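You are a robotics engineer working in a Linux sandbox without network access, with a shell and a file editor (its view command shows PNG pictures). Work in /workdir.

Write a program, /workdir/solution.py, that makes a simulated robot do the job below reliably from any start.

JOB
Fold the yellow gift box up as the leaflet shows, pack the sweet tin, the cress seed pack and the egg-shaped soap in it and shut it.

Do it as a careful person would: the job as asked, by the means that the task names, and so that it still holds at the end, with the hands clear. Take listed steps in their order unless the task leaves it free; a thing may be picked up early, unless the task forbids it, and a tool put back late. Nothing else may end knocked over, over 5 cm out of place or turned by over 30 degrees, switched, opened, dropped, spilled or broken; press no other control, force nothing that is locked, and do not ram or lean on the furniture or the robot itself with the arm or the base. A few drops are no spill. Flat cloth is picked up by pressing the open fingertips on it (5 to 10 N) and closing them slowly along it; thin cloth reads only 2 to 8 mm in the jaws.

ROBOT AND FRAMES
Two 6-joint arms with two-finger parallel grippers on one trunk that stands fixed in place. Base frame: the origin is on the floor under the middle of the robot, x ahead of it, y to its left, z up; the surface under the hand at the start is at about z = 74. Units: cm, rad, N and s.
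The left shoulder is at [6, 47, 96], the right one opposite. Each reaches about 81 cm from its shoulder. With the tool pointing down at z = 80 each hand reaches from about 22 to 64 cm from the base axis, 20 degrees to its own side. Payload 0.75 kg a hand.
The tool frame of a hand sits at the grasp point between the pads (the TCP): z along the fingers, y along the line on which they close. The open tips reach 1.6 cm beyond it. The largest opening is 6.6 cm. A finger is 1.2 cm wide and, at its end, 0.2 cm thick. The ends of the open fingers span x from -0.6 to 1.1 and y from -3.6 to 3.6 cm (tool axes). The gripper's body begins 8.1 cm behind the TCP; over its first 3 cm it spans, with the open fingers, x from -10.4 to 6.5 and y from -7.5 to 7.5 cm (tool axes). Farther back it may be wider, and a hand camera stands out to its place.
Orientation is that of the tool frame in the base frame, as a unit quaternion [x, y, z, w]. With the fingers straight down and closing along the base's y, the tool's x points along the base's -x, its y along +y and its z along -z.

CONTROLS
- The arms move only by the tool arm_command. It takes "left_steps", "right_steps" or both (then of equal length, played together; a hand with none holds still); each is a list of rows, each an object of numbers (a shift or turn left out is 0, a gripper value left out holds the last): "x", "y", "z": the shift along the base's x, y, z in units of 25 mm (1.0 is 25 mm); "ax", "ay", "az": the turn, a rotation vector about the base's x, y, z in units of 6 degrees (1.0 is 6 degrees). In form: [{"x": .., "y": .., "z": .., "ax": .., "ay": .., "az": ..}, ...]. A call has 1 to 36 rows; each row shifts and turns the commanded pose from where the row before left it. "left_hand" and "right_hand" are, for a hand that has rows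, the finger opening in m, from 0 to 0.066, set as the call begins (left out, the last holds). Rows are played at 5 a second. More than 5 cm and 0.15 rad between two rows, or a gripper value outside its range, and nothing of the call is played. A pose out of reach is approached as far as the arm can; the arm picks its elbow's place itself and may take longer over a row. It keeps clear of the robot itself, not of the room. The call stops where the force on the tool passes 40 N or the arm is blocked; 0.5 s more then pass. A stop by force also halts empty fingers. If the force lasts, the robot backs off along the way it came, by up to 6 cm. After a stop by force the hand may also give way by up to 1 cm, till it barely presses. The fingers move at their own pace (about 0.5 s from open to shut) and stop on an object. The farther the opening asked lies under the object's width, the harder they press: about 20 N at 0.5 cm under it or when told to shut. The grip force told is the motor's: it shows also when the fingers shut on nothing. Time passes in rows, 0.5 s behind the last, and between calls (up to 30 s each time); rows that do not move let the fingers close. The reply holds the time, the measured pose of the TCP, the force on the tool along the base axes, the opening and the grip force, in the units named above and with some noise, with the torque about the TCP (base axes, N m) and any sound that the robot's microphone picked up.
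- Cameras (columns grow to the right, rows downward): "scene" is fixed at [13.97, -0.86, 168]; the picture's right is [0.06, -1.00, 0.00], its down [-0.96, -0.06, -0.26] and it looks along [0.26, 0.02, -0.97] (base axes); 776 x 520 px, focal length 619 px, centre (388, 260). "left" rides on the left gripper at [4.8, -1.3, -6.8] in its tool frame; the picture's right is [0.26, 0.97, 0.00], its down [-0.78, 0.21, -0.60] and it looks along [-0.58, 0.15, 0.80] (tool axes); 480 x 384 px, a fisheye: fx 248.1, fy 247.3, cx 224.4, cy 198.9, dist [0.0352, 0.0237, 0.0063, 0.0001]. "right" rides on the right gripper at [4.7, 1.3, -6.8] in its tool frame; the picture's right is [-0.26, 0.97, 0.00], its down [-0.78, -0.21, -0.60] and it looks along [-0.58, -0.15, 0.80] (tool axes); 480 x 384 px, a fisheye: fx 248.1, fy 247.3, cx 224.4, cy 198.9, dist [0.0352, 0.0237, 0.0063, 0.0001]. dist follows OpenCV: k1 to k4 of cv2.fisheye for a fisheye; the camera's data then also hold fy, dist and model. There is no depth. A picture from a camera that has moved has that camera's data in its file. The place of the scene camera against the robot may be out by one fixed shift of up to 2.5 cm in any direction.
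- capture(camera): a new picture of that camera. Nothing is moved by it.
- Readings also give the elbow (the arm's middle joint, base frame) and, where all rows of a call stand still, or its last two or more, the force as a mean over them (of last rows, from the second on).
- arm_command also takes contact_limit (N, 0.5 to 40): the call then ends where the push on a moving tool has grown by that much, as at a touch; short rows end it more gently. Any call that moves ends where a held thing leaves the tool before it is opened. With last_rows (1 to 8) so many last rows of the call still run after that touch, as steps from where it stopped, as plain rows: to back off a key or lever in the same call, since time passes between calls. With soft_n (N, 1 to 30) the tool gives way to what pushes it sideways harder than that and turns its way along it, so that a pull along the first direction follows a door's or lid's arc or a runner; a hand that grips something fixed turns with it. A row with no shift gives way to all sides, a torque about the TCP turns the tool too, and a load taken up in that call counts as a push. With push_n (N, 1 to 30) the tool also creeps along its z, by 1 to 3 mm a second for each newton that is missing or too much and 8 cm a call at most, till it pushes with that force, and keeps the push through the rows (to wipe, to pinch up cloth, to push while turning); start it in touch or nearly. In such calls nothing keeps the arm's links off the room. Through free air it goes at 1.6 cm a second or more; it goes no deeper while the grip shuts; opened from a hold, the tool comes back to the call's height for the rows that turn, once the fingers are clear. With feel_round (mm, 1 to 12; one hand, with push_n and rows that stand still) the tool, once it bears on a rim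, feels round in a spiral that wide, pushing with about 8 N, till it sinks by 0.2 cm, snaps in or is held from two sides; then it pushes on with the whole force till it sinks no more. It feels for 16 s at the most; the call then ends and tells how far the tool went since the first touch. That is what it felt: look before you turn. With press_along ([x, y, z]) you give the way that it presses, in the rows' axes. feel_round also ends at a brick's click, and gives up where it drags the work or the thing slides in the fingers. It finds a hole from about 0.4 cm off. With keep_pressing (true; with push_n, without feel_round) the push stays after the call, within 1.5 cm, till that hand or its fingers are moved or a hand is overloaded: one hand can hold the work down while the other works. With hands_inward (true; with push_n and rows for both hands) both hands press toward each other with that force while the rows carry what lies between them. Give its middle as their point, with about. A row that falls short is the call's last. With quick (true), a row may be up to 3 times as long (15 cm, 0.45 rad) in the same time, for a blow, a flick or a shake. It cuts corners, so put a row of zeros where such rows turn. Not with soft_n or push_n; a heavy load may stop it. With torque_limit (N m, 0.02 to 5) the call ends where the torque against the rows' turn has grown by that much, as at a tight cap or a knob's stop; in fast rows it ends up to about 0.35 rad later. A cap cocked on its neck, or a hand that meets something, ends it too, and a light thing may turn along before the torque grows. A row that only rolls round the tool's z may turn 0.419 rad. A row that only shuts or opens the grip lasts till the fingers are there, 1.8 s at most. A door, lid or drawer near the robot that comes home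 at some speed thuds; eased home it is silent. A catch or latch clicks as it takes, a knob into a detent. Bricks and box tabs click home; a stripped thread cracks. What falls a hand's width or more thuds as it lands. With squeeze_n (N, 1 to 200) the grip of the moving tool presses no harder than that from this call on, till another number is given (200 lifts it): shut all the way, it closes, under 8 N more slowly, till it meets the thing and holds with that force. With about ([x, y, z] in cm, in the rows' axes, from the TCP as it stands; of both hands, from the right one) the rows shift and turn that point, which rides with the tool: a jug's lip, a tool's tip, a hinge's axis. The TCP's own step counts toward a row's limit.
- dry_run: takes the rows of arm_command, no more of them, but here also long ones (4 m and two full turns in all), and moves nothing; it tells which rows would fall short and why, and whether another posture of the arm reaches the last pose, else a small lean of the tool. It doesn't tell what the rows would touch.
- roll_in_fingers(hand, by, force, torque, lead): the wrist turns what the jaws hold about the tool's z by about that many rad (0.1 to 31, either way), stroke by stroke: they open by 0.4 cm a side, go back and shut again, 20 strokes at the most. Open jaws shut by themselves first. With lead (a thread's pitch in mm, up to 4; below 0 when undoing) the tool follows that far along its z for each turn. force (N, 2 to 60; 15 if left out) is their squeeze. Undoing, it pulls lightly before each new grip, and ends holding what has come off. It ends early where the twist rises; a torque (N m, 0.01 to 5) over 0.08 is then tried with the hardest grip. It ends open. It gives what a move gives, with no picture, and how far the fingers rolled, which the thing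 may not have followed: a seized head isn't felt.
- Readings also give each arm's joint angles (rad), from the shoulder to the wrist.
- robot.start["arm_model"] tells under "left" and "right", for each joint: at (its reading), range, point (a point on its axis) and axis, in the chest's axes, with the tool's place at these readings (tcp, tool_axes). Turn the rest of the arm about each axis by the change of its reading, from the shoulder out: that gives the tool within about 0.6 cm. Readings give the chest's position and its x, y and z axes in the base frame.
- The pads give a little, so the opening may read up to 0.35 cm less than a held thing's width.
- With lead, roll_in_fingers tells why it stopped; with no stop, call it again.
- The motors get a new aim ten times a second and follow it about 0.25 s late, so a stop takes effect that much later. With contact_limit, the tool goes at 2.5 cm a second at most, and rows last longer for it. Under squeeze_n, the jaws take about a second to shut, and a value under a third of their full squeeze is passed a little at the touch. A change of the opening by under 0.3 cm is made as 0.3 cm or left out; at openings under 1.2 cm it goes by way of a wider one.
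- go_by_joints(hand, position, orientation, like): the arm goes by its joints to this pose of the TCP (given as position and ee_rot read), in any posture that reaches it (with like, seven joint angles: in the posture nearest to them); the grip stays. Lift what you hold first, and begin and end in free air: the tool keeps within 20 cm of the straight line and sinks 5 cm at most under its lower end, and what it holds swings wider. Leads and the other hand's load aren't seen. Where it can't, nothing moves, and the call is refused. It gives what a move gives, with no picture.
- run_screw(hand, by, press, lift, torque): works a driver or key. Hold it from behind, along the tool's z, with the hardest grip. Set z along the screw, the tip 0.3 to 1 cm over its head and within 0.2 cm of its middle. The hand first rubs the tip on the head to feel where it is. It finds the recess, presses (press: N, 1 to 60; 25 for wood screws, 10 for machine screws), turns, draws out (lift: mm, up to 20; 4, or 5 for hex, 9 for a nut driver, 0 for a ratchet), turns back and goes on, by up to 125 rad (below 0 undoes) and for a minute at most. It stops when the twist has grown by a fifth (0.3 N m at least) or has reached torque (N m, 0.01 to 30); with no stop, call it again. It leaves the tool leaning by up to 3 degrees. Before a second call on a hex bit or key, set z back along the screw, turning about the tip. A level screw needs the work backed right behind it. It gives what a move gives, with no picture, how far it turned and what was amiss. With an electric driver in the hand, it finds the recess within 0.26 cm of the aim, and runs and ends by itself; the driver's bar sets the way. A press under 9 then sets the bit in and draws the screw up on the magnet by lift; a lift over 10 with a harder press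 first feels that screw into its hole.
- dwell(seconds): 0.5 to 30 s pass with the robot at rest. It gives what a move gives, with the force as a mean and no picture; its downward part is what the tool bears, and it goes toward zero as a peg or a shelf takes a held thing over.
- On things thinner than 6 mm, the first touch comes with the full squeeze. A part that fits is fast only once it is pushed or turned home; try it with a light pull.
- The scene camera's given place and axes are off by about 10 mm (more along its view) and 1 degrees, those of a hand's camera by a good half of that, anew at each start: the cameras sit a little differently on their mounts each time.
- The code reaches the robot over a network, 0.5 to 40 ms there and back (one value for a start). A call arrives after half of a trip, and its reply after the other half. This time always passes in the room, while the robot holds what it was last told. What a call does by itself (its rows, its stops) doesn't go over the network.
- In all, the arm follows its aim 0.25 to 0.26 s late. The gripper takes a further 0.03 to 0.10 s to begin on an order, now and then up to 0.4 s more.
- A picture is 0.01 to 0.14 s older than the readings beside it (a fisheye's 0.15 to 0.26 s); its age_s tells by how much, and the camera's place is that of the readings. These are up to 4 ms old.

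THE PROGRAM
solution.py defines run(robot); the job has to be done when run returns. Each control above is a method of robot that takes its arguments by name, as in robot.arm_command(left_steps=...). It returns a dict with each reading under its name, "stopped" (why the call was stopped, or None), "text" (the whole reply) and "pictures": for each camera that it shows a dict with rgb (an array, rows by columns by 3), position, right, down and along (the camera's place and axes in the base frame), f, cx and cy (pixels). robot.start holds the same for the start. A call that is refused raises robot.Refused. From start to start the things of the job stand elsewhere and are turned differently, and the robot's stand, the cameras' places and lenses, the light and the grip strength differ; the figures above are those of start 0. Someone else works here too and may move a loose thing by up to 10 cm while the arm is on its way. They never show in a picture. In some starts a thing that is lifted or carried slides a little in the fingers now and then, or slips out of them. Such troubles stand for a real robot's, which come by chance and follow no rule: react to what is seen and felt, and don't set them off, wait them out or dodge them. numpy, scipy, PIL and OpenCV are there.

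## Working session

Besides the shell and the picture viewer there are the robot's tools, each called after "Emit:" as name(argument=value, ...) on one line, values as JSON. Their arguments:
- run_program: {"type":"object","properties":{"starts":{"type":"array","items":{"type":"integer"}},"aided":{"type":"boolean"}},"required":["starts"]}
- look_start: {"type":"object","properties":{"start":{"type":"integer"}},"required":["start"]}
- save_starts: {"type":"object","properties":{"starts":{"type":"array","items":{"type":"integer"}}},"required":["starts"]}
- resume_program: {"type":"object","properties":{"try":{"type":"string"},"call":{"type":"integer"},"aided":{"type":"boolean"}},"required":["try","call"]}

Start 0 reads:
time: 0.0
left_position: [32.66, 13.69, 102.17]
left_ee_rot: [0.001, 1.0, 0.009, -0.006]
left_wrist_force: [0.4, 0.0, 0.8]
left_ft_torque: [-0.02, 0.02, -0.03]
left_width: 6.59
left_finger_force: 0.1
left_joint angles: [0.897, 0.248, 0.0, 1.372, 0.0, 1.543, 0.894]
left_elbow: [14.19, 36.71, 123.6]
right_position: [33.88, -9.62, 98.78]
right_ee_rot: [-0.003, 1.0, -0.01, -0.006]
right_wrist_force: [-0.4, -0.7, 0.0]
right_ft_torque: [0.04, 0.0, 0.0]
right_width: 6.59
right_finger_force: 0.0
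right_joint angles: [0.93, 0.401, 0.0, 1.255, 0.0, 1.508, 0.925]
right_elbow: [16.3, -33.19, 121.31]
chest position: [0.0, 0.0, 96.0]
chest axes: [[1.0, 0.0004, 0.0], [-0.0004, 1.0, 0.0], [0.0, 0.0, 1.0]]
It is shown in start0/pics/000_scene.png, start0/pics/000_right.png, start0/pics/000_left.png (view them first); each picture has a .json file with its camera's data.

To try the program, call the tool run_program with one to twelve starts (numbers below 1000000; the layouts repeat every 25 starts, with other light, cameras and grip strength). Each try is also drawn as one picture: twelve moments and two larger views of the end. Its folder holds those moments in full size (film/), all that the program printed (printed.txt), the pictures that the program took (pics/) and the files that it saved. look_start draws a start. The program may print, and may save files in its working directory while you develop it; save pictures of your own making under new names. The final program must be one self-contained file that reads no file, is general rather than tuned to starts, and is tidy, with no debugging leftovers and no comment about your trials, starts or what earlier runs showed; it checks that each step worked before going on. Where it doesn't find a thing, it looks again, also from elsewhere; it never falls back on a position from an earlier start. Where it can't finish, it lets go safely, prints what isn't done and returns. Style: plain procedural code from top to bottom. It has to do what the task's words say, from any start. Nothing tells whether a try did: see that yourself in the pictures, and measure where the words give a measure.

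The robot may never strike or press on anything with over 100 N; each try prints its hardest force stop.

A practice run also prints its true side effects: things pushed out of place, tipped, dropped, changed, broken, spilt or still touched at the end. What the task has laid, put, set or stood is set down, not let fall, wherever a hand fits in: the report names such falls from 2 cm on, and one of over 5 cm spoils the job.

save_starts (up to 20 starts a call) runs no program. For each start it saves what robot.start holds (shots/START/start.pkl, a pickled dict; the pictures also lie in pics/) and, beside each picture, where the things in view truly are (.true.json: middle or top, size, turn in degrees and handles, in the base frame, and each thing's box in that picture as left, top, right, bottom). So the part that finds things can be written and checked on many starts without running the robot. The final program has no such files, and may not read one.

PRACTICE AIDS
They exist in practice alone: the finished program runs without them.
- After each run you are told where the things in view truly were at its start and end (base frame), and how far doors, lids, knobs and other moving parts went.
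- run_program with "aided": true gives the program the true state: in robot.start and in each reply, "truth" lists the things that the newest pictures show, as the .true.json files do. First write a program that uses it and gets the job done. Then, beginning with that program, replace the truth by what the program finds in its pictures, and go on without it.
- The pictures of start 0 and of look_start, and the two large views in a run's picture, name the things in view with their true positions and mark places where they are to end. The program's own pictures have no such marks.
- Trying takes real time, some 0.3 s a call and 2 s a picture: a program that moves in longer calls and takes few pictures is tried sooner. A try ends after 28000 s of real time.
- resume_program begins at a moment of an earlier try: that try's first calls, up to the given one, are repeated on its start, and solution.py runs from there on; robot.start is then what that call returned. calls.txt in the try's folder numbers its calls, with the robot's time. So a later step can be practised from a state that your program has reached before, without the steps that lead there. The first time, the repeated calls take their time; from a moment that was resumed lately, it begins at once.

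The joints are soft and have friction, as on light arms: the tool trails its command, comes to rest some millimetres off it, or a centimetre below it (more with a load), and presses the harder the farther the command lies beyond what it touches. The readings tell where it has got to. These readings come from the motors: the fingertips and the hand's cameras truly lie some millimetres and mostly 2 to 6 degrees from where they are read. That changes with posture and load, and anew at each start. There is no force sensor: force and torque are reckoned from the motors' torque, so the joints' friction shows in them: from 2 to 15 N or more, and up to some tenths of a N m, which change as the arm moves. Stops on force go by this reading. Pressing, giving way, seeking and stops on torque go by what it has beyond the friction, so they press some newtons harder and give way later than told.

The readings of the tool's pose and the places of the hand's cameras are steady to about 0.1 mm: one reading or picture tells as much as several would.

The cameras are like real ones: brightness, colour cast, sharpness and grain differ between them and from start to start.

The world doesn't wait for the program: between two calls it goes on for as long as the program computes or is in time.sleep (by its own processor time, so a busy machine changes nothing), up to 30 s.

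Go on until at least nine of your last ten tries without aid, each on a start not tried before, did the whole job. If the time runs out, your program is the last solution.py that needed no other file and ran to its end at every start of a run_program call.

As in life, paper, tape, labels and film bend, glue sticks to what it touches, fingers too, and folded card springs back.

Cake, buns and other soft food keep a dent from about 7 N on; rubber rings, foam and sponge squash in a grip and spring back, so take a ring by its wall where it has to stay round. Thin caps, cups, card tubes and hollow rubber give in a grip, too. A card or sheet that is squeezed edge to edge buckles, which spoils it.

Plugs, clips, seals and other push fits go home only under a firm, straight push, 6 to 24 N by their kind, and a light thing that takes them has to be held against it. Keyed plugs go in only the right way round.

```bash
cd /workdir; ls -laR . | head -50; cat start0/pics/*.json; nproc; free -g; python3 -V
```

```text
.:
total 16
drwxr-xr-x  4 agent agent 4096 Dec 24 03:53 .
drwxr-xr-x 22 root  root  4096 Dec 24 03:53 ..
drwxr-xr-x  2 agent agent 4096 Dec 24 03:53 pics
drwxr-xr-x  3 agent agent 4096 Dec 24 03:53 start0

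./pics:
total 8
drwxr-xr-x 2 agent agent 4096 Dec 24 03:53 .
drwxr-xr-x 4 agent agent 4096 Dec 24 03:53 ..

./start0:
total 12
drwxr-xr-x 3 agent agent 4096 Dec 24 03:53 .
drwxr-xr-x 4 agent agent 4096 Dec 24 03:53 ..
drwxr-xr-x 2 agent agent 4096 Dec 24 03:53 pics

./start0/pics:
total 1016
drwxr-xr-x 2 agent agent   4096 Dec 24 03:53 .
drwxr-xr-x 3 agent agent   4096 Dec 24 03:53 ..
-rw-r--r-- 1 agent agent    269 Jan  1  1970 000_left.json
-rw-r--r-- 1 agent agent 254732 Jan  1  1970 000_left.png
-rw-r--r-- 1 agent agent    272 Jan  1  1970 000_right.json
-rw-r--r-- 1 agent agent 274500 Jan  1  1970 000_right.png
-rw-r--r-- 1 agent agent    194 Jan  1  1970 000_scene.json
-rw-r--r-- 1 agent agent 481709 Jan  1  1970 000_scene.png
{"position": [27.99, 12.26, 109.02], "right": [-0.252, 0.9676, 0.0205], "down": [0.7837, 0.1916, 0.591], "along": [0.5678, 0.1649, -0.8065], "f": 248.1, "cx": 224.4, "cy": 198.9, "fy": 247.3, "dist": [0.0352, 0.0237, 0.0063, 0.0001], "model": "fisheye", "age_s": 0.231}{"position": [29.32, -8.21, 105.54], "right": [0.2523, 0.9674, -0.0212], "down": [0.7836, -0.1915, 0.591], "along": [0.5677, -0.1657, -0.8064], "f": 248.1, "cx": 224.4, "cy": 198.9, "fy": 247.3, "dist": [0.0352, 0.0237, 0.0063, 0.0001], "model": "fisheye", "age_s": 0.188}{"position": [13.97, -0.86, 168.0], "right": [0.0637, -0.998, 0.0], "down": [-0.9648, -0.0615, -0.2558], "along": [0.2553, 0.0163, -0.9667], "f": 619.1, "cx": 388.0, "cy": 260.0, "age_s": 0.092}2
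               total        used        free      shared  buff/cache   available
Mem:               3           0           3           0           0           3
Swap:              0           0           0
Python 3.13.15
```

View /workdir/start0/pics/000_scene.png

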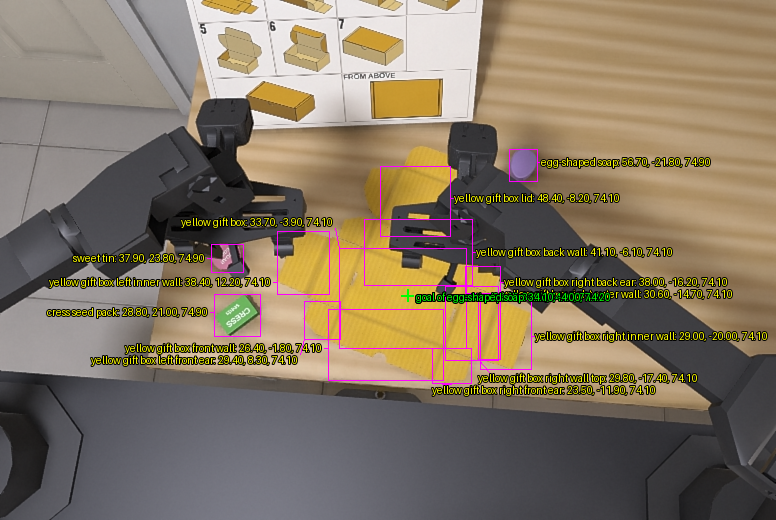

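View /workdir/start0/pics/000_right.png

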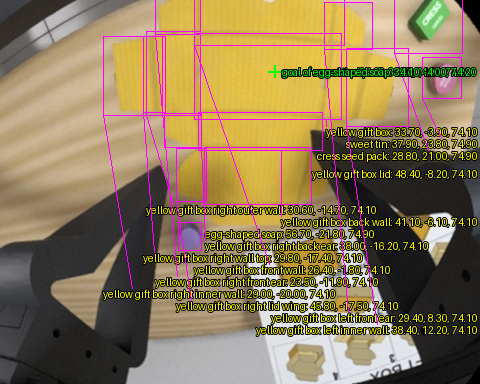

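View /workdir/start0/pics/000_left.png

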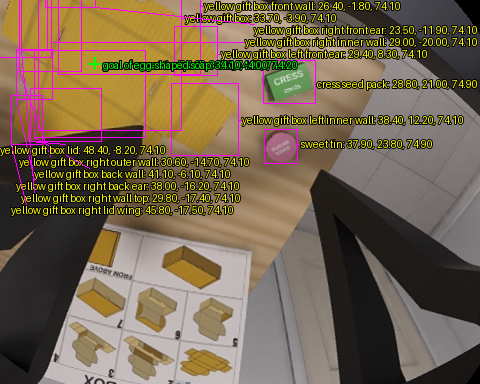

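Emit:
save_starts(starts=[0,1,2,3,4,5,6,7,8,9,10,11,12,13,14,15,16,17,18,19])

```text
shots/0: start.pkl, pics/000_scene.true.json, pics/000_right.true.json, pics/000_left.true.json
shots/1: start.pkl, pics/000_scene.true.json, pics/000_right.true.json, pics/000_left.true.json
shots/2: start.pkl, pics/000_scene.true.json, pics/000_right.true.json, pics/000_left.true.json
shots/3: start.pkl, pics/000_scene.true.json, pics/000_right.true.json, pics/000_left.true.json
shots/4: start.pkl, pics/000_scene.true.json, pics/000_right.true.json, pics/000_left.true.json
shots/5: start.pkl, pics/000_scene.true.json, pics/000_right.true.json, pics/000_left.true.json
shots/6: start.pkl, pics/000_scene.true.json, pics/000_right.true.json, pics/000_left.true.json
shots/7: start.pkl, pics/000_scene.true.json, pics/000_right.true.json, pics/000_left.true.json
shots/8: start.pkl, pics/000_scene.true.json, pics/000_right.true.json, pics/000_left.true.json
shots/9: start.pkl, pics/000_scene.true.json, pics/000_right.true.json, pics/000_left.true.json
shots/10: start.pkl, pics/000_scene.true.json, pics/000_right.true.json, pics/000_left.true.json
shots/11: start.pkl, pics/000_scene.true.json, pics/000_right.true.json, pics/000_left.true.json
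shots/12: start.pkl, pics/000_scene.true.json, pics/000_right.true.json, pics/000_left.true.json
shots/13: start.pkl, pics/000_scene.true.json, pics/000_right.true.json, pics/000_left.true.json
shots/14: start.pkl, pics/000_scene.true.json, pics/000_right.true.json, pics/000_left.true.json
shots/15: start.pkl, pics/000_scene.true.json, pics/000_right.true.json, pics/000_left.true.json
shots/16: start.pkl, pics/000_scene.true.json, pics/000_right.true.json, pics/000_left.true.json
shots/17: start.pkl, pics/000_scene.true.json, pics/000_right.true.json, pics/000_left.true.json
shots/18: start.pkl, pics/000_scene.true.json, pics/000_right.true.json, pics/000_left.true.json
shots/19: start.pkl, pics/000_scene.true.json, pics/000_right.true.json, pics/000_left.true.json
```

Emit:
look_start(start=1)

```text
time: 0.0
left_position: [34.34, 8.19, 97.72]
left_ee_rot: [0.001, 1.0, 0.009, -0.007]
left_wrist_force: [0.7, 0.1, -0.3]
left_ft_torque: [-0.02, 0.0, -0.03]
left_width: 6.6
left_finger_force: 0.0
left_joint angles: [0.939, 0.459, 0.0, 1.197, 0.002, 1.508, 0.937]
left_elbow: [16.99, 31.98, 120.29]
right_position: [30.9, -17.28, 107.51]
right_ee_rot: [-0.002, 1.0, -0.007, -0.006]
right_wrist_force: [-0.4, -0.6, -0.5]
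right_ft_torque: [0.01, -0.04, -0.01]
right_width: 6.6
right_finger_force: 0.0
right_joint angles: [0.874, 0.11, 0.0, 1.384, 0.0, 1.667, 0.871]
right_elbow: [11.91, -39.9, 125.2]
chest position: [0.0, -0.01, 96.01]
chest axes: [[1.0, 0.0, 0.0], [0.0, 1.0, 0.0], [0.0, 0.0, 1.0]]
pictures: runs/002_start1/pics/000_scene.png, runs/002_start1/pics/000_right.png, runs/002_start1/pics/000_left.png
```

```bash
cd /workdir; cat shots/0/pics/000_scene.true.json; echo; ls shots/0/pics; python3 -c "
import pickle
d=pickle.load(open('shots/0/start.pkl','rb'))
for k,v in d.items():
    if k!='pictures': print(k,':',v)
for k,v in d['pictures'].items(): print(k,{a:b for a,b in v.items() if a!='rgb'})
"; pip list 2>/dev/null
```

```text
{"time_s": 0.0, "things": [{"name": "yellow gift box", "centre": [33.7, -3.9, 74.1], "size": [17.1, 10.2, 0.2], "yaw": -106.0, "tilt": 0, "foot_top_z": [74.0, 74.2], "box": [339, 248, 466, 348]}, {"name": "sweet tin", "centre": [37.9, 23.8, 74.9], "size": [4.6, 4.6, 1.9], "yaw": 141.0, "tilt": 0, "foot_top_z": [74.0, 75.9], "box": [211, 244, 243, 272]}, {"name": "yellow gift box inside", "top": [34.1, -4.0, 74.2], "size": [13.2, 7.6], "yaw": -106.0}, {"name": "cress seed pack", "centre": [28.8, 21.0, 74.9], "size": [5.5, 3.6, 1.8], "yaw": 132.0, "tilt": 0, "foot_top_z": [74.0, 75.8], "box": [214, 294, 260, 336]}, {"name": "egg-shaped soap", "centre": [56.7, -21.8, 74.9], "size": [4.0, 5.4, 1.8], "yaw": 71.0, "tilt": 0, "foot_top_z": [74.0, 75.8], "box": [509, 149, 537, 181]}, {"name": "yellow gift box right outer wall", "centre": [30.6, -14.7, 74.1], "moves": "turns", "axis": [-0.96, 0.28, 0.0], "pivot": [31.3, -12.2, 74.1], "now": -0.0, "shut_open": [90.0, 0.0], "box": [445, 286, 498, 360]}, {"name": "yellow gift box back wall", "centre": [41.1, -6.1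, 74.1], "moves": "turns", "axis": [-0.28, -0.96, 0.0], "pivot": [38.6, -5.4, 74.1], "now": -0.0, "shut_open": [90.0, 0.0], "box": [364, 219, 472, 285]}, {"name": "yellow gift box right back ear", "centre": [38.0, -16.2, 74.1], "handles": [[37.1, -17.7, 74.1]], "moves": "turns", "axis": [-0.96, 0.28, 0.0], "pivot": [38.8, -14.1, 74.1], "now": 0.0, "shut_open": [90.0, 0.0], "box": [465, 266, 500, 293]}, {"name": "yellow gift box right wall top", "centre": [29.8, -17.4, 74.1], "moves": "turns", "axis": [-0.96, 0.28, 0.0], "pivot": [29.8, -17.2, 74.1], "now": -0.0, "shut_open": [90.0, 0.0], "box": [478, 299, 500, 359]}, {"name": "yellow gift box front wall", "centre": [26.4, -1.8, 74.1], "moves": "turns", "axis": [0.28, 0.96, 0.0], "pivot": [28.8, -2.5, 74.1], "now": 0.0, "shut_open": [90.0, 0.0], "box": [328, 309, 443, 380]}, {"name": "yellow gift box right front ear", "centre": [23.5, -11.9, 74.1], "handles": [[23.4, -13.7, 74.1]], "moves": "turns", "axis": [-0.96, 0.28, 0.0], "pivot": [23.9, -9.8, 74.1], "now": -0.0, "shut_open": [90.0, 0.0], "box": [432, 348, 471, 383]}, {"name": "yellow gift box right inner wall", "centre": [29.0, -20.0, 74.1], "handles": [[28.5, -21.8, 74.1]], "moves": "turns", "axis": [-0.96, 0.28, 0.0], "pivot": [29.7, -17.6, 74.1], "now": -0.0, "shut_open": [90.0, 0.0], "box": [480, 300, 531, 369]}, {"name": "yellow gift box lid", "centre": [48.4, -8.2, 74.1], "moves": "turns", "axis": [-0.28, -0.96, 0.0], "pivot": [43.6, -6.8, 74.1], "now": -0.0, "shut_open": [90.0, 0.0], "box": [380, 166, 450, 236]}, {"name": "yellow gift box right lid wing", "centre": [45.8, -17.5, 74.1], "handles": [[46.4, -19.4, 74.1]], "moves": "turns", "axis": [-0.96, 0.28, 0.0], "pivot": [46.1, -15.6, 74.1], "now": 0.0, "shut_open": [90.0, 0.0]}, {"name": "yellow gift box left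 front ear", "centre": [29.4, 8.3, 74.1], "handles": [[30.3, 9.8, 74.1]], "moves": "turns", "axis": [0.96, -0.28, 0.0], "pivot": [28.6, 6.2, 74.1], "now": -0.0, "shut_open": [90.0, 0.0], "box": [304, 301, 340, 339]}, {"name": "yellow gift box left inner wall", "centre": [38.4, 12.2, 74.1], "handles": [[38.9, 13.9, 74.1]], "moves": "turns", "axis": [0.96, -0.28, 0.0], "pivot": [37.7, 9.8, 74.1], "now": -0.0, "shut_open": [90.0, 0.0], "box": [277, 231, 329, 294]}]}
000_left.json
000_left.png
000_left.true.json
000_right.json
000_right.png
000_right.true.json
000_scene.json
000_scene.png
000_scene.true.json
stopped : None
text : time: 0.0
left_position: [32.66, 13.69, 102.17]
left_ee_rot: [0.001, 1.0, 0.009, -0.006]
left_wrist_force: [0.4, 0.0, 0.8]
left_ft_torque: [-0.02, 0.02, -0.03]
left_width: 6.59
left_finger_force: 0.1
left_joint angles: [0.897, 0.248, 0.0, 1.372, 0.0, 1.543, 0.894]
left_elbow: [14.19, 36.71, 123.6]
right_position: [33.88, -9.62, 98.78]
right_ee_rot: [-0.003, 1.0, -0.01, -0.006]
right_wrist_force: [-0.4, -0.7, 0.0]
right_ft_torque: [0.04, 0.0, 0.0]
right_width: 6.59
right_finger_force: 0.0
right_joint angles: [0.93, 0.401, 0.0, 1.255, 0.0, 1.508, 0.925]
right_elbow: [16.3, -33.19, 121.31]
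chest position: [0.0, 0.0, 96.0]
chest axes: [[1.0, 0.0004, 0.0], [-0.0004, 1.0, 0.0], [0.0, 0.0, 1.0]]
time : 0.0
left_position : [32.66, 13.69, 102.17]
left_ee_rot : [0.001, 1.0, 0.009, -0.006]
left_wrist_force : [0.4, 0.0, 0.8]
left_ft_torque : [-0.02, 0.02, -0.03]
left_width : 6.59
left_finger_force : 0.1
left_joint angles : [0.897, 0.248, 0.0, 1.372, 0.0, 1.543, 0.894]
left_elbow : [14.19, 36.71, 123.6]
right_position : [33.88, -9.62, 98.78]
right_ee_rot : [-0.003, 1.0, -0.01, -0.006]
right_wrist_force : [-0.4, -0.7, 0.0]
right_ft_torque : [0.04, 0.0, 0.0]
right_width : 6.59
right_finger_force : 0.0
right_joint angles : [0.93, 0.401, 0.0, 1.255, 0.0, 1.508, 0.925]
right_elbow : [16.3, -33.19, 121.31]
chest position : [0.0, 0.0, 96.0]
chest axes : [[1.0, 0.0004, 0.0], [-0.0004, 1.0, 0.0], [0.0, 0.0, 1.0]]
arm_model : {'left': {'at': [0.89675, 0.24853, 0.0, 1.37165, -0.00052, 1.54374, 0.89326], 'range': [[-3.05433, 3.05433], [-1.81514, 1.22173], [0.0, 0.0], [0.03491, 3.10669], [-3.05433, 3.05433], [-1.8326, 2.19911], [-3.05433, 3.05433]], 'point': [[6.0, 47.0, -4.8], [6.0, 47.0, 0.0], [6.0, 47.0, 0.0], [14.21, 36.73, 27.61], [26.68, 21.12, 26.63], [32.91, 13.32, 26.13], [32.77, 13.5, 15.66]], 'axis': [[0.0, 0.0, -1.0], [0.7813, 0.6242, 0.0], [0.0, 0.0, 0.0], [0.7813, 0.6242, 0.0], [-0.6234, 0.7803, 0.0494], [0.7813, 0.6242, 0.0006], [0.0134, -0.0177, 0.9998]], 'slides': [False, False, False, False, False, False, False], 'tcp': [32.65, 13.67, 6.16], 'tool_axes': [[-0.9999, 0.0025, 0.0127], [0.0028, 0.9998, 0.0177], [-0.0126, 0.0177, -0.9998]]}, 'right': {'at': [0.93009, 0.40108, 0.0, 1.25507, -0.0007, 1.50866, 0.92433], 'range': [[-3.05433, 3.05433], [-1.81514, 1.22173], [0.0, 0.0], [0.03491, 3.10669], [-3.05433, 3.05433], [-1.8326, 2.19911], [-3.05433, 3.05433]], 'point':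 [[6.0, -47.0, -4.81], [6.0, -47.0, 0.0], [6.0, -47.0, 0.0], [16.28, -33.22, 25.29], [28.19, -17.24, 23.59], [34.15, -9.25, 22.74], [34.01, -9.45, 12.27]], 'axis': [[0.0, 0.0, 1.0], [-0.8016, 0.5978, 0.0], [0.0, 0.0, 0.0], [-0.8016, 0.5978, 0.0], [0.5956, 0.7987, -0.0852], [-0.8017, 0.5978, -0.0007], [-0.0133, -0.019, -0.9997]], 'slides': [False, False, False, False, False, False, False], 'tcp': [33.89, -9.63, 2.77], 'tool_axes': [[-0.9999, -0.0049, 0.0126], [-0.0051, 0.9998, -0.019], [-0.0125, -0.019, -0.9997]]}}
scene {'position': array([ 13.97,  -0.86, 168.  ]), 'right': array([ 0.0637, -0.998 ,  0.    ]), 'down': array([-0.9648, -0.0615, -0.2558]), 'along': array([ 0.2553,  0.0163, -0.9667]), 'f': 619.1, 'cx': 388.0, 'cy': 260.0, 'age_s': 0.092}
right {'position': array([ 29.32,  -8.21, 105.54]), 'right': array([ 0.2523,  0.9674, -0.0212]), 'down': array([ 0.7836, -0.1915,  0.591 ]), 'along': array([ 0.5677, -0.1657, -0.8064]), 'f': 248.1, 'cx': 224.4, 'cy': 198.9, 'fy': 247.3, 'dist': array([0.0352, 0.0237, 0.0063, 0.0001]), 'model': 'fisheye', 'age_s': 0.188}
left {'position': array([ 27.99,  12.26, 109.02]), 'right': array([-0.252 ,  0.9676,  0.0205]), 'down': array([0.7837, 0.1916, 0.591 ]), 'along': array([ 0.5678,  0.1649, -0.8065]), 'f': 248.1, 'cx': 224.4, 'cy': 198.9, 'fy': 247.3, 'dist': array([0.0352, 0.0237, 0.0063, 0.0001]), 'model': 'fisheye', 'age_s': 0.231}
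```

```bash
cd /workdir; python3 -c "
from PIL import Image
for g in range(2):
    M=Image.new('RGB',(776*3,520*3))
    for i in range(9):
        M.paste(Image.open(f'shots/{g*9+i}/pics/000_scene.png'),(776*(i%3),520*(i//3)))
    M.save(f'pics/m{g}.png')
"
```

```text
(no output)
```

View /workdir/pics/m0.png

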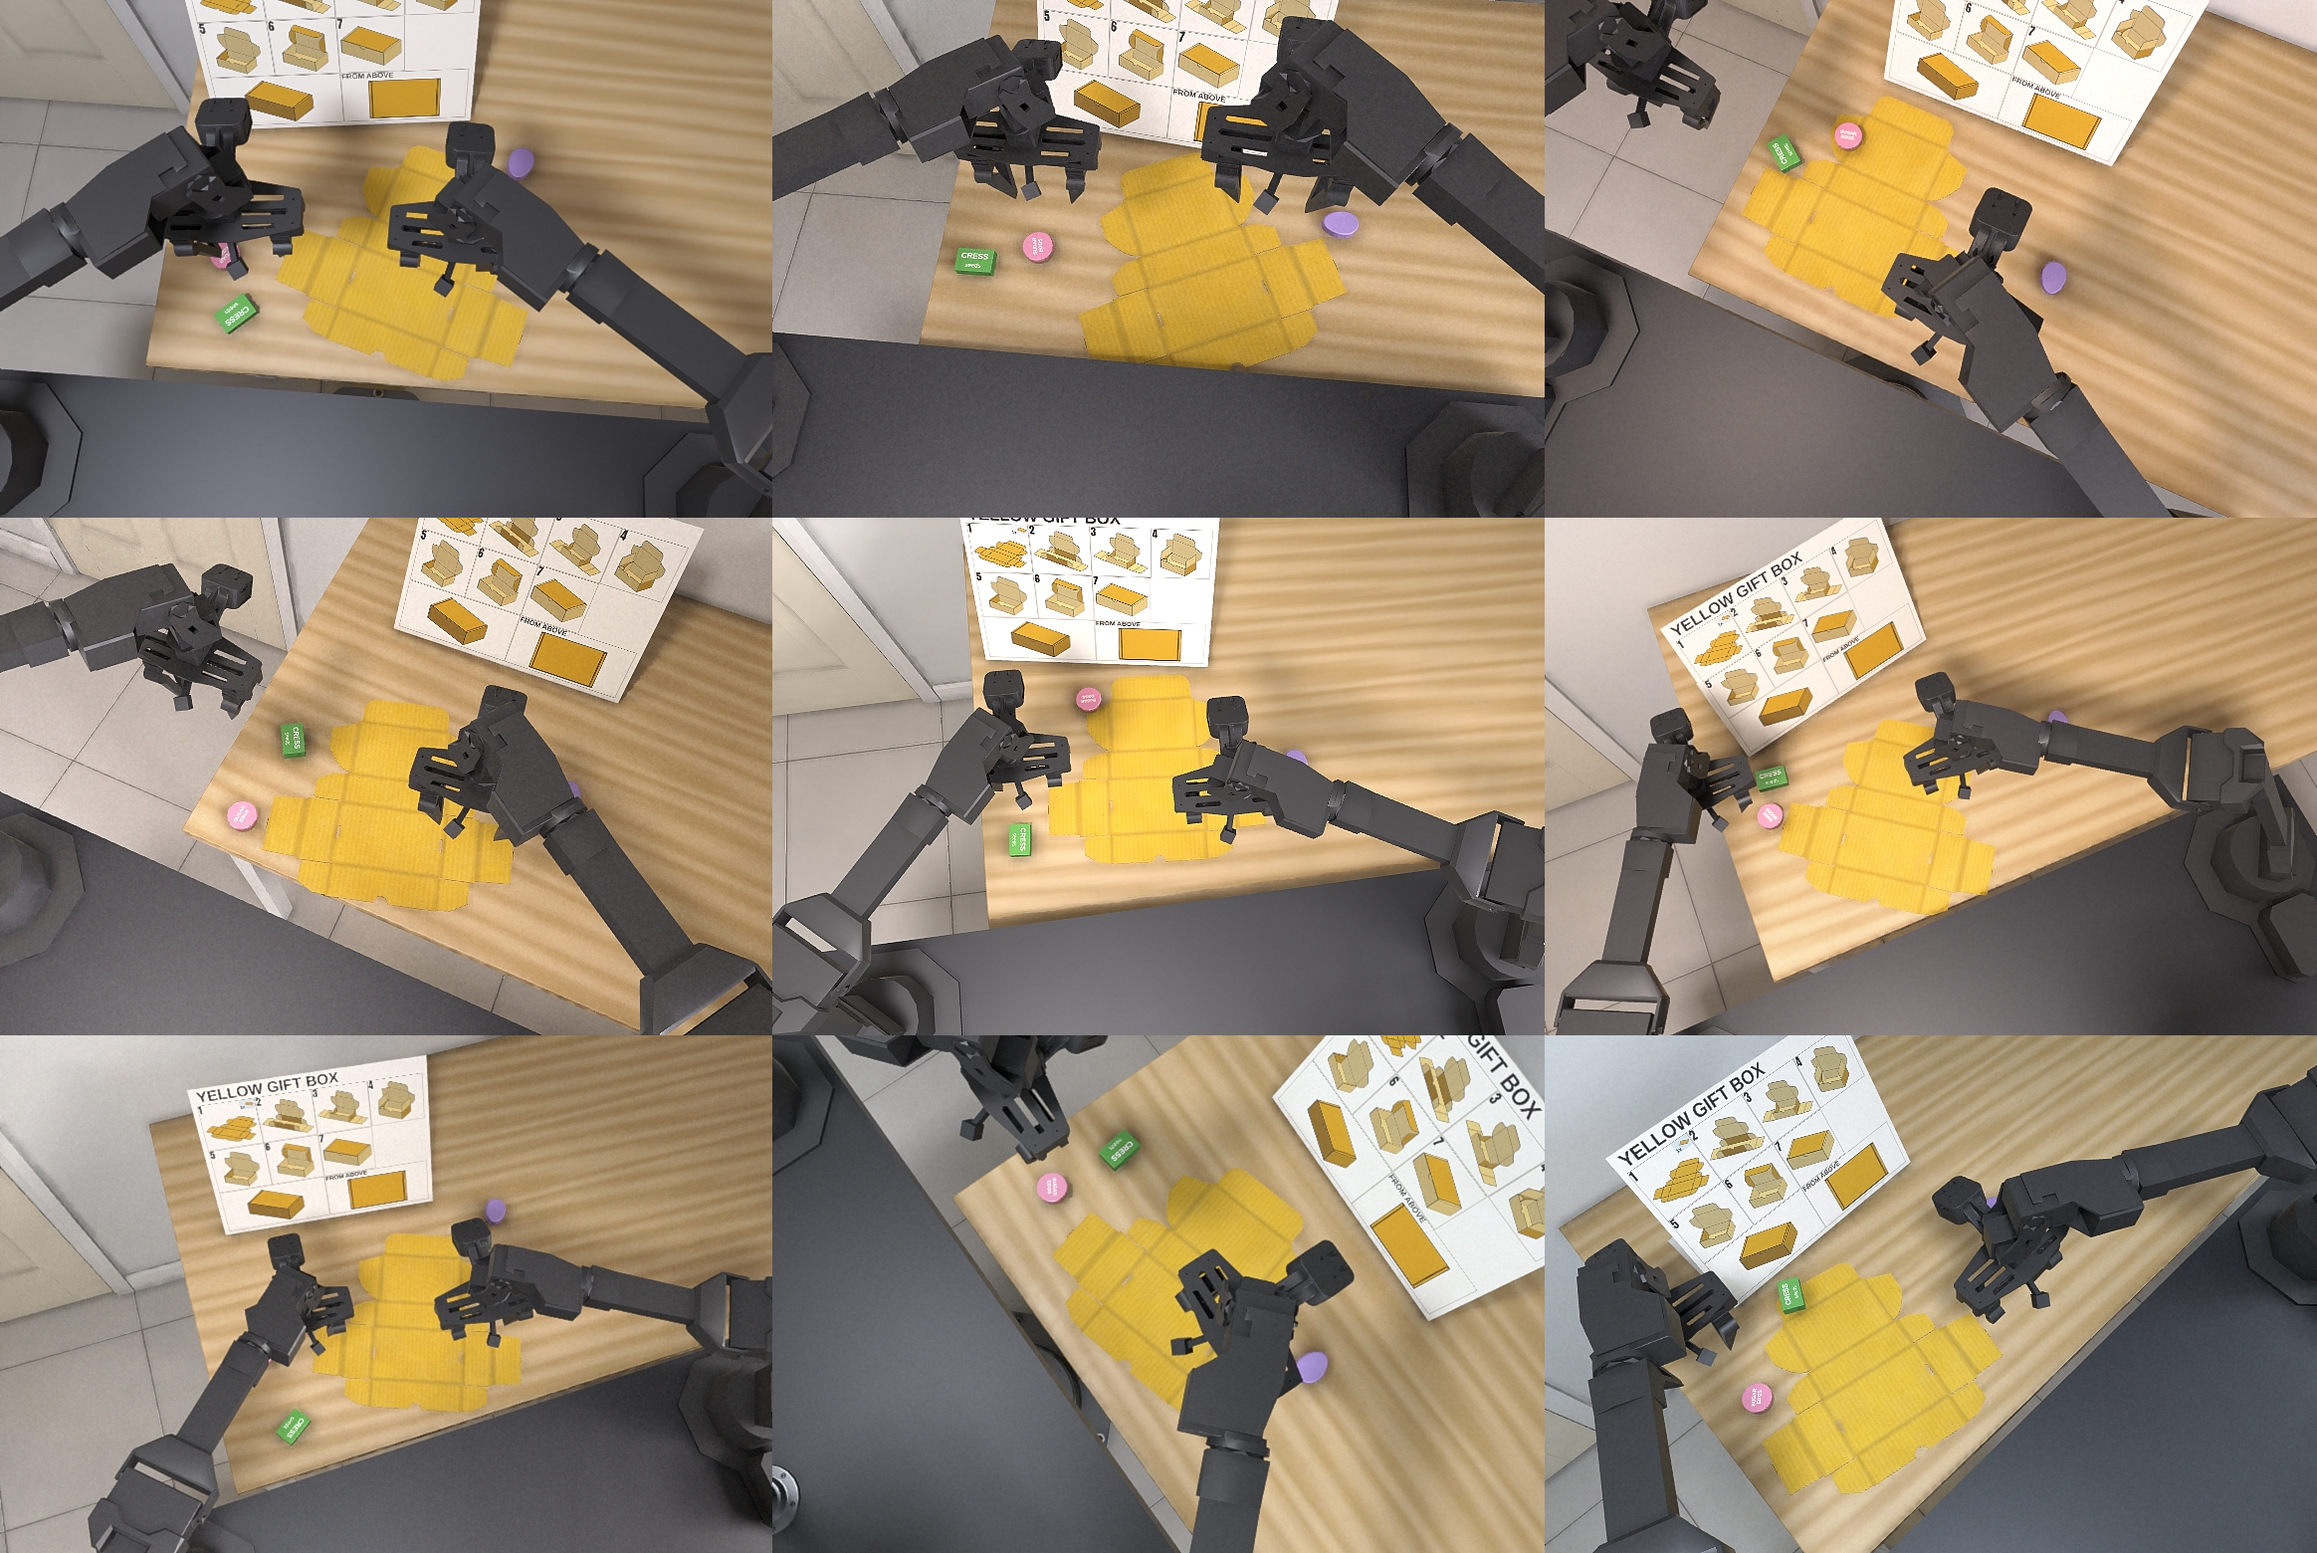

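Emit:
save_starts(starts=[20,21,22,23,24])

```text
shots/20: start.pkl, pics/000_scene.true.json, pics/000_right.true.json, pics/000_left.true.json
shots/21: start.pkl, pics/000_scene.true.json, pics/000_right.true.json, pics/000_left.true.json
shots/22: start.pkl, pics/000_scene.true.json, pics/000_right.true.json, pics/000_left.true.json
shots/23: start.pkl, pics/000_scene.true.json, pics/000_right.true.json, pics/000_left.true.json
shots/24: start.pkl, pics/000_scene.true.json, pics/000_right.true.json, pics/000_left.true.json
```

```bash
cd /workdir; sleep 1; cat > t1.py <<'E'
import json,pickle,numpy as np,glob,os
for s in range(25):
    if not os.path.exists(f'shots/{s}'): continue
    T={}
    for c in ['scene','left','right']:
        for t in json.load(open(f'shots/{s}/pics/000_{c}.true.json'))['things']: T[t['name']]=t
    d=pickle.load(open(f'shots/{s}/start.pkl','rb'))
    p=d['pictures']['scene']
    b=T.get('yellow gift box')
    print(s,b['centre'],b['size'],b['yaw'],'|',*[ (T[n]['centre'],T[n]['size'],T[n]['yaw']) if n in T else None for n in ['sweet tin','cress seed pack','egg-shaped soap']], p['position'],p['f'], [n for n in T if not n.startswith('yellow') and n not in ['sweet tin','cress seed pack','egg-shaped soap']])
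E
python3 t1.py
```

```text
0 [33.7, -3.9, 74.1] [17.1, 10.2, 0.2] -106.0 | ([37.9, 23.8, 74.9], [4.6, 4.6, 1.9], 141.0) ([28.8, 21.0, 74.9], [5.5, 3.6, 1.8], 132.0) ([56.7, -21.8, 74.9], [4.0, 5.4, 1.8], 71.0) [ 13.97  -0.86 168.  ] 619.1 []
1 [29.3, -13.2, 74.1] [17.1, 10.2, 0.2] -67.0 | ([35.6, 13.5, 74.9], [4.6, 4.6, 1.9], 12.0) ([32.6, 22.7, 74.9], [5.5, 3.6, 1.8], -89.0) ([43.2, -31.6, 74.9], [4.0, 5.4, 1.8], -1.0) [  1.94  -7.26 163.93] 639.1 []
2 [36.9, 15.9, 74.1] [17.1, 10.2, 0.2] -91.0 | ([52.0, 24.2, 75.1], [4.6, 4.6, 1.9], -77.0) ([45.0, 33.0, 74.9], [5.5, 3.6, 1.8], 53.0) ([43.5, -16.5, 74.9], [4.0, 5.4, 1.8], 101.0) [ 25.05  -2.   167.38] 575.4 []
3 [36.8, 3.3, 74.1] [17.1, 10.2, 0.2] -74.0 | ([30.6, 25.8, 74.9], [4.6, 4.6, 1.9], -1.0) ([45.9, 24.7, 74.9], [5.5, 3.6, 1.8], -149.0) ([54.6, -20.3, 74.9], [4.0, 5.4, 1.8], -89.0) [  8.31  -5.26 168.24] 633.4 []
4 [36.5, 2.5, 74.1] [17.1, 10.2, 0.2] -95.0 | ([57.5, 12.4, 75.1], [4.6, 4.6, 1.9], 88.0) ([33.0, 27.1, 74.9], [5.5, 3.6, 1.8], 175.0) ([40.4, -23.4, 74.9], [4.0, 5.4, 1.8], 108.0) [  5.9    5.83 201.07] 714.3 []
5 [34.2, 7.5, 74.1] [17.1, 10.2, 0.2] -125.0 | ([47.8, 24.9, 74.9], [4.6, 4.6, 1.9], -158.0) ([54.7, 22.3, 74.9], [5.5, 3.6, 1.8], -97.0) ([44.0, -31.7, 74.9], [4.0, 5.4, 1.8], -105.0) [  3.86  13.55 200.64] 714.3 []
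6 [34.4, 0.9, 74.1] [17.1, 10.2, 0.2] -111.0 | ([43.0, 28.6, 74.9], [4.6, 4.6, 1.9], -25.0) ([28.2, 26.5, 74.9], [5.5, 3.6, 1.8], 125.0) ([57.8, -23.5, 74.9], [4.0, 5.4, 1.8], 62.0) [  1.67  18.86 200.21] 714.3 []
7 [36.1, -10.5, 74.1] [17.1, 10.2, 0.2] -76.0 | ([33.4, 15.4, 74.9], [4.6, 4.6, 1.9], -123.0) ([45.2, 14.4, 74.9], [5.5, 3.6, 1.8], -173.0) ([48.3, -29.2, 74.9], [4.0, 5.4, 1.8], -86.0) [ 27.85 -16.94 170.65] 647.0 []
8 [35.3, 16.0, 74.1] [17.1, 10.2, 0.2] -99.0 | ([48.5, 30.8, 74.9], [4.6, 4.6, 1.9], -40.0) ([59.2, 16.3, 75.1], [5.5, 3.6, 1.8], -26.0) ([48.4, -20.6, 74.9], [4.0, 5.4, 1.8], -11.0) [ 14.23  25.78 162.18] 585.0 []
9 [30.5, 6.6, 74.1] [17.1, 10.2, 0.2] -111.0 | ([34.5, 32.0, 74.9], [4.6, 4.6, 1.9], -173.0) ([48.3, 26.9, 74.9], [5.5, 3.6, 1.8], 29.0) ([45.6, -19.0, 74.9], [4.0, 5.4, 1.8], 93.0) [ 22.    10.09 167.71] 505.9 []
10 [24.3, 8.6, 74.1] [17.1, 10.2, 0.2] -98.0 | ([38.8, 30.8, 74.9], [4.6, 4.6, 1.9], -180.0) ([48.5, 22.4, 74.9], [5.5, 3.6, 1.8], -132.0) ([44.7, -17.7, 74.9], [4.0, 5.4, 1.8], -87.0) [ 22.14  -3.52 169.67] 541.5 []
11 [36.7, 4.0, 74.1] [17.1, 10.2, 0.2] -99.0 | ([34.6, 25.3, 75.1], [4.6, 4.6, 1.9], -84.0) ([55.4, 23.3, 74.9], [5.5, 3.6, 1.8], 135.0) ([52.3, -29.9, 74.9], [4.0, 5.4, 1.8], -110.0) [ 19.32  -0.79 169.22] 435.9 []
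12 [40.3, -17.2, 74.1] [17.1, 10.2, 0.2] -116.0 | ([58.7, 6.4, 74.9], [4.6, 4.6, 1.9], 65.0) ([37.9, 9.3, 74.9], [5.5, 3.6, 1.8], 91.0) ([58.5, -33.7, 75.1], [4.0, 5.4, 1.8], -28.0) [ 10.66 -19.37 164.34] 652.5 []
13 [40.2, -9.6, 74.1] [17.1, 10.2, 0.2] -64.0 | ([40.4, 20.3, 74.9], [4.6, 4.6, 1.9], 137.0) ([31.3, 17.3, 74.9], [5.5, 3.6, 1.8], -10.0) ([61.6, -29.1, 74.9], [4.0, 5.4, 1.8], 120.0) [ 19.59  -1.73 169.19] 592.5 []
14 [34.0, -13.4, 74.1] [17.1, 10.2, 0.2] -58.0 | ([51.6, 8.5, 74.9], [4.6, 4.6, 1.9], 92.0) ([31.8, 8.6, 74.9], [5.5, 3.6, 1.8], 88.0) ([52.0, -30.3, 74.9], [4.0, 5.4, 1.8], 117.0) [ 36.56 -69.1  143.69] 697.5 []
15 [35.8, -3.4, 74.1] [17.1, 10.2, 0.2] -89.0 | ([44.0, 24.6, 74.9], [4.6, 4.6, 1.9], 118.0) ([55.8, 22.8, 74.9], [5.5, 3.6, 1.8], -39.0) ([47.0, -27.7, 74.9], [4.0, 5.4, 1.8], 1.0) [ 29.14  -4.83 174.25] 509.3 []
16 [38.3, -4.8, 74.1] [17.1, 10.2, 0.2] -121.0 | ([46.3, 26.2, 74.9], [4.6, 4.6, 1.9], 82.0) ([31.5, 26.0, 74.9], [5.5, 3.6, 1.8], 138.0) ([56.5, -33.1, 74.9], [4.0, 5.4, 1.8], -118.0) [ 26.75  -1.51 171.08] 560.7 []
17 [36.4, -0.5, 74.1] [17.1, 10.2, 0.2] -85.0 | ([39.4, 26.7, 74.9], [4.6, 4.6, 1.9], -29.0) ([31.3, 20.9, 74.9], [5.5, 3.6, 1.8], 175.0) ([64.7, -22.3, 74.9], [4.0, 5.4, 1.8], 48.0) [ 12.22   1.26 169.96] 605.1 []
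18 [34.2, 3.6, 74.1] [17.1, 10.2, 0.2] -114.0 | ([28.2, 33.2, 74.9], [4.6, 4.6, 1.9], -82.0) ([56.5, 22.8, 74.9], [5.5, 3.6, 1.8], 136.0) ([56.4, -12.2, 75.0], [4.0, 5.4, 1.8], -152.0) [ 21.38   0.27 175.45] 670.9 []
19 [38.5, -17.5, 74.1] [17.1, 10.2, 0.2] -93.0 | ([33.1, 10.4, 74.9], [4.6, 4.6, 1.9], 36.0) ([48.2, 9.4, 74.9], [5.5, 3.6, 1.8], 54.0) ([54.1, -36.3, 74.9], [4.0, 5.4, 1.8], 68.0) [ 10.38 -25.19 164.81] 689.2 []
20 [31.9, -8.5, 74.1] [17.1, 10.2, 0.2] -87.0 | ([30.1, 15.6, 74.9], [4.6, 4.6, 1.9], -76.0) ([50.4, 20.2, 74.9], [5.5, 3.6, 1.8], -14.0) ([70.3, -24.7, 74.9], [4.0, 5.4, 1.8], -143.0) [ 12.03 -17.22 172.36] 587.6 []
21 [34.7, 10.4, 74.1] [17.1, 10.2, 0.2] -109.0 | ([41.0, 25.4, 75.1], [4.6, 4.6, 1.9], -23.0) ([62.3, 13.9, 74.9], [5.5, 3.6, 1.8], 121.0) ([52.5, -23.2, 74.9], [4.0, 5.4, 1.8], 179.0) [  1.38  16.23 201.96] 714.3 []
22 [30.6, -1.0, 74.1] [17.1, 10.2, 0.2] -111.0 | ([41.0, 28.1, 74.9], [4.6, 4.6, 1.9], 35.0) ([48.8, 14.4, 74.9], [5.5, 3.6, 1.8], 172.0) ([39.8, -24.1, 74.9], [4.0, 5.4, 1.8], 104.0) [ 10.17  -6.07 165.17] 548.0 []
23 [30.8, -9.7, 74.1] [17.1, 10.2, 0.2] -106.0 | ([27.4, 20.5, 74.9], [4.6, 4.6, 1.9], 145.0) ([36.0, 22.0, 74.9], [5.5, 3.6, 1.8], -175.0) ([38.0, -38.2, 74.9], [4.0, 5.4, 1.8], -75.0) [-14.39   0.82 201.43] 714.3 []
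24 [34.4, -8.1, 74.1] [17.1, 10.2, 0.2] -98.0 | ([26.8, 13.1, 74.9], [4.6, 4.6, 1.9], 146.0) ([55.0, 7.9, 74.9], [5.5, 3.6, 1.8], -71.0) ([40.4, -34.8, 74.9], [4.0, 5.4, 1.8], -67.0) [  7.88 -13.17 173.49] 613.2 []
```

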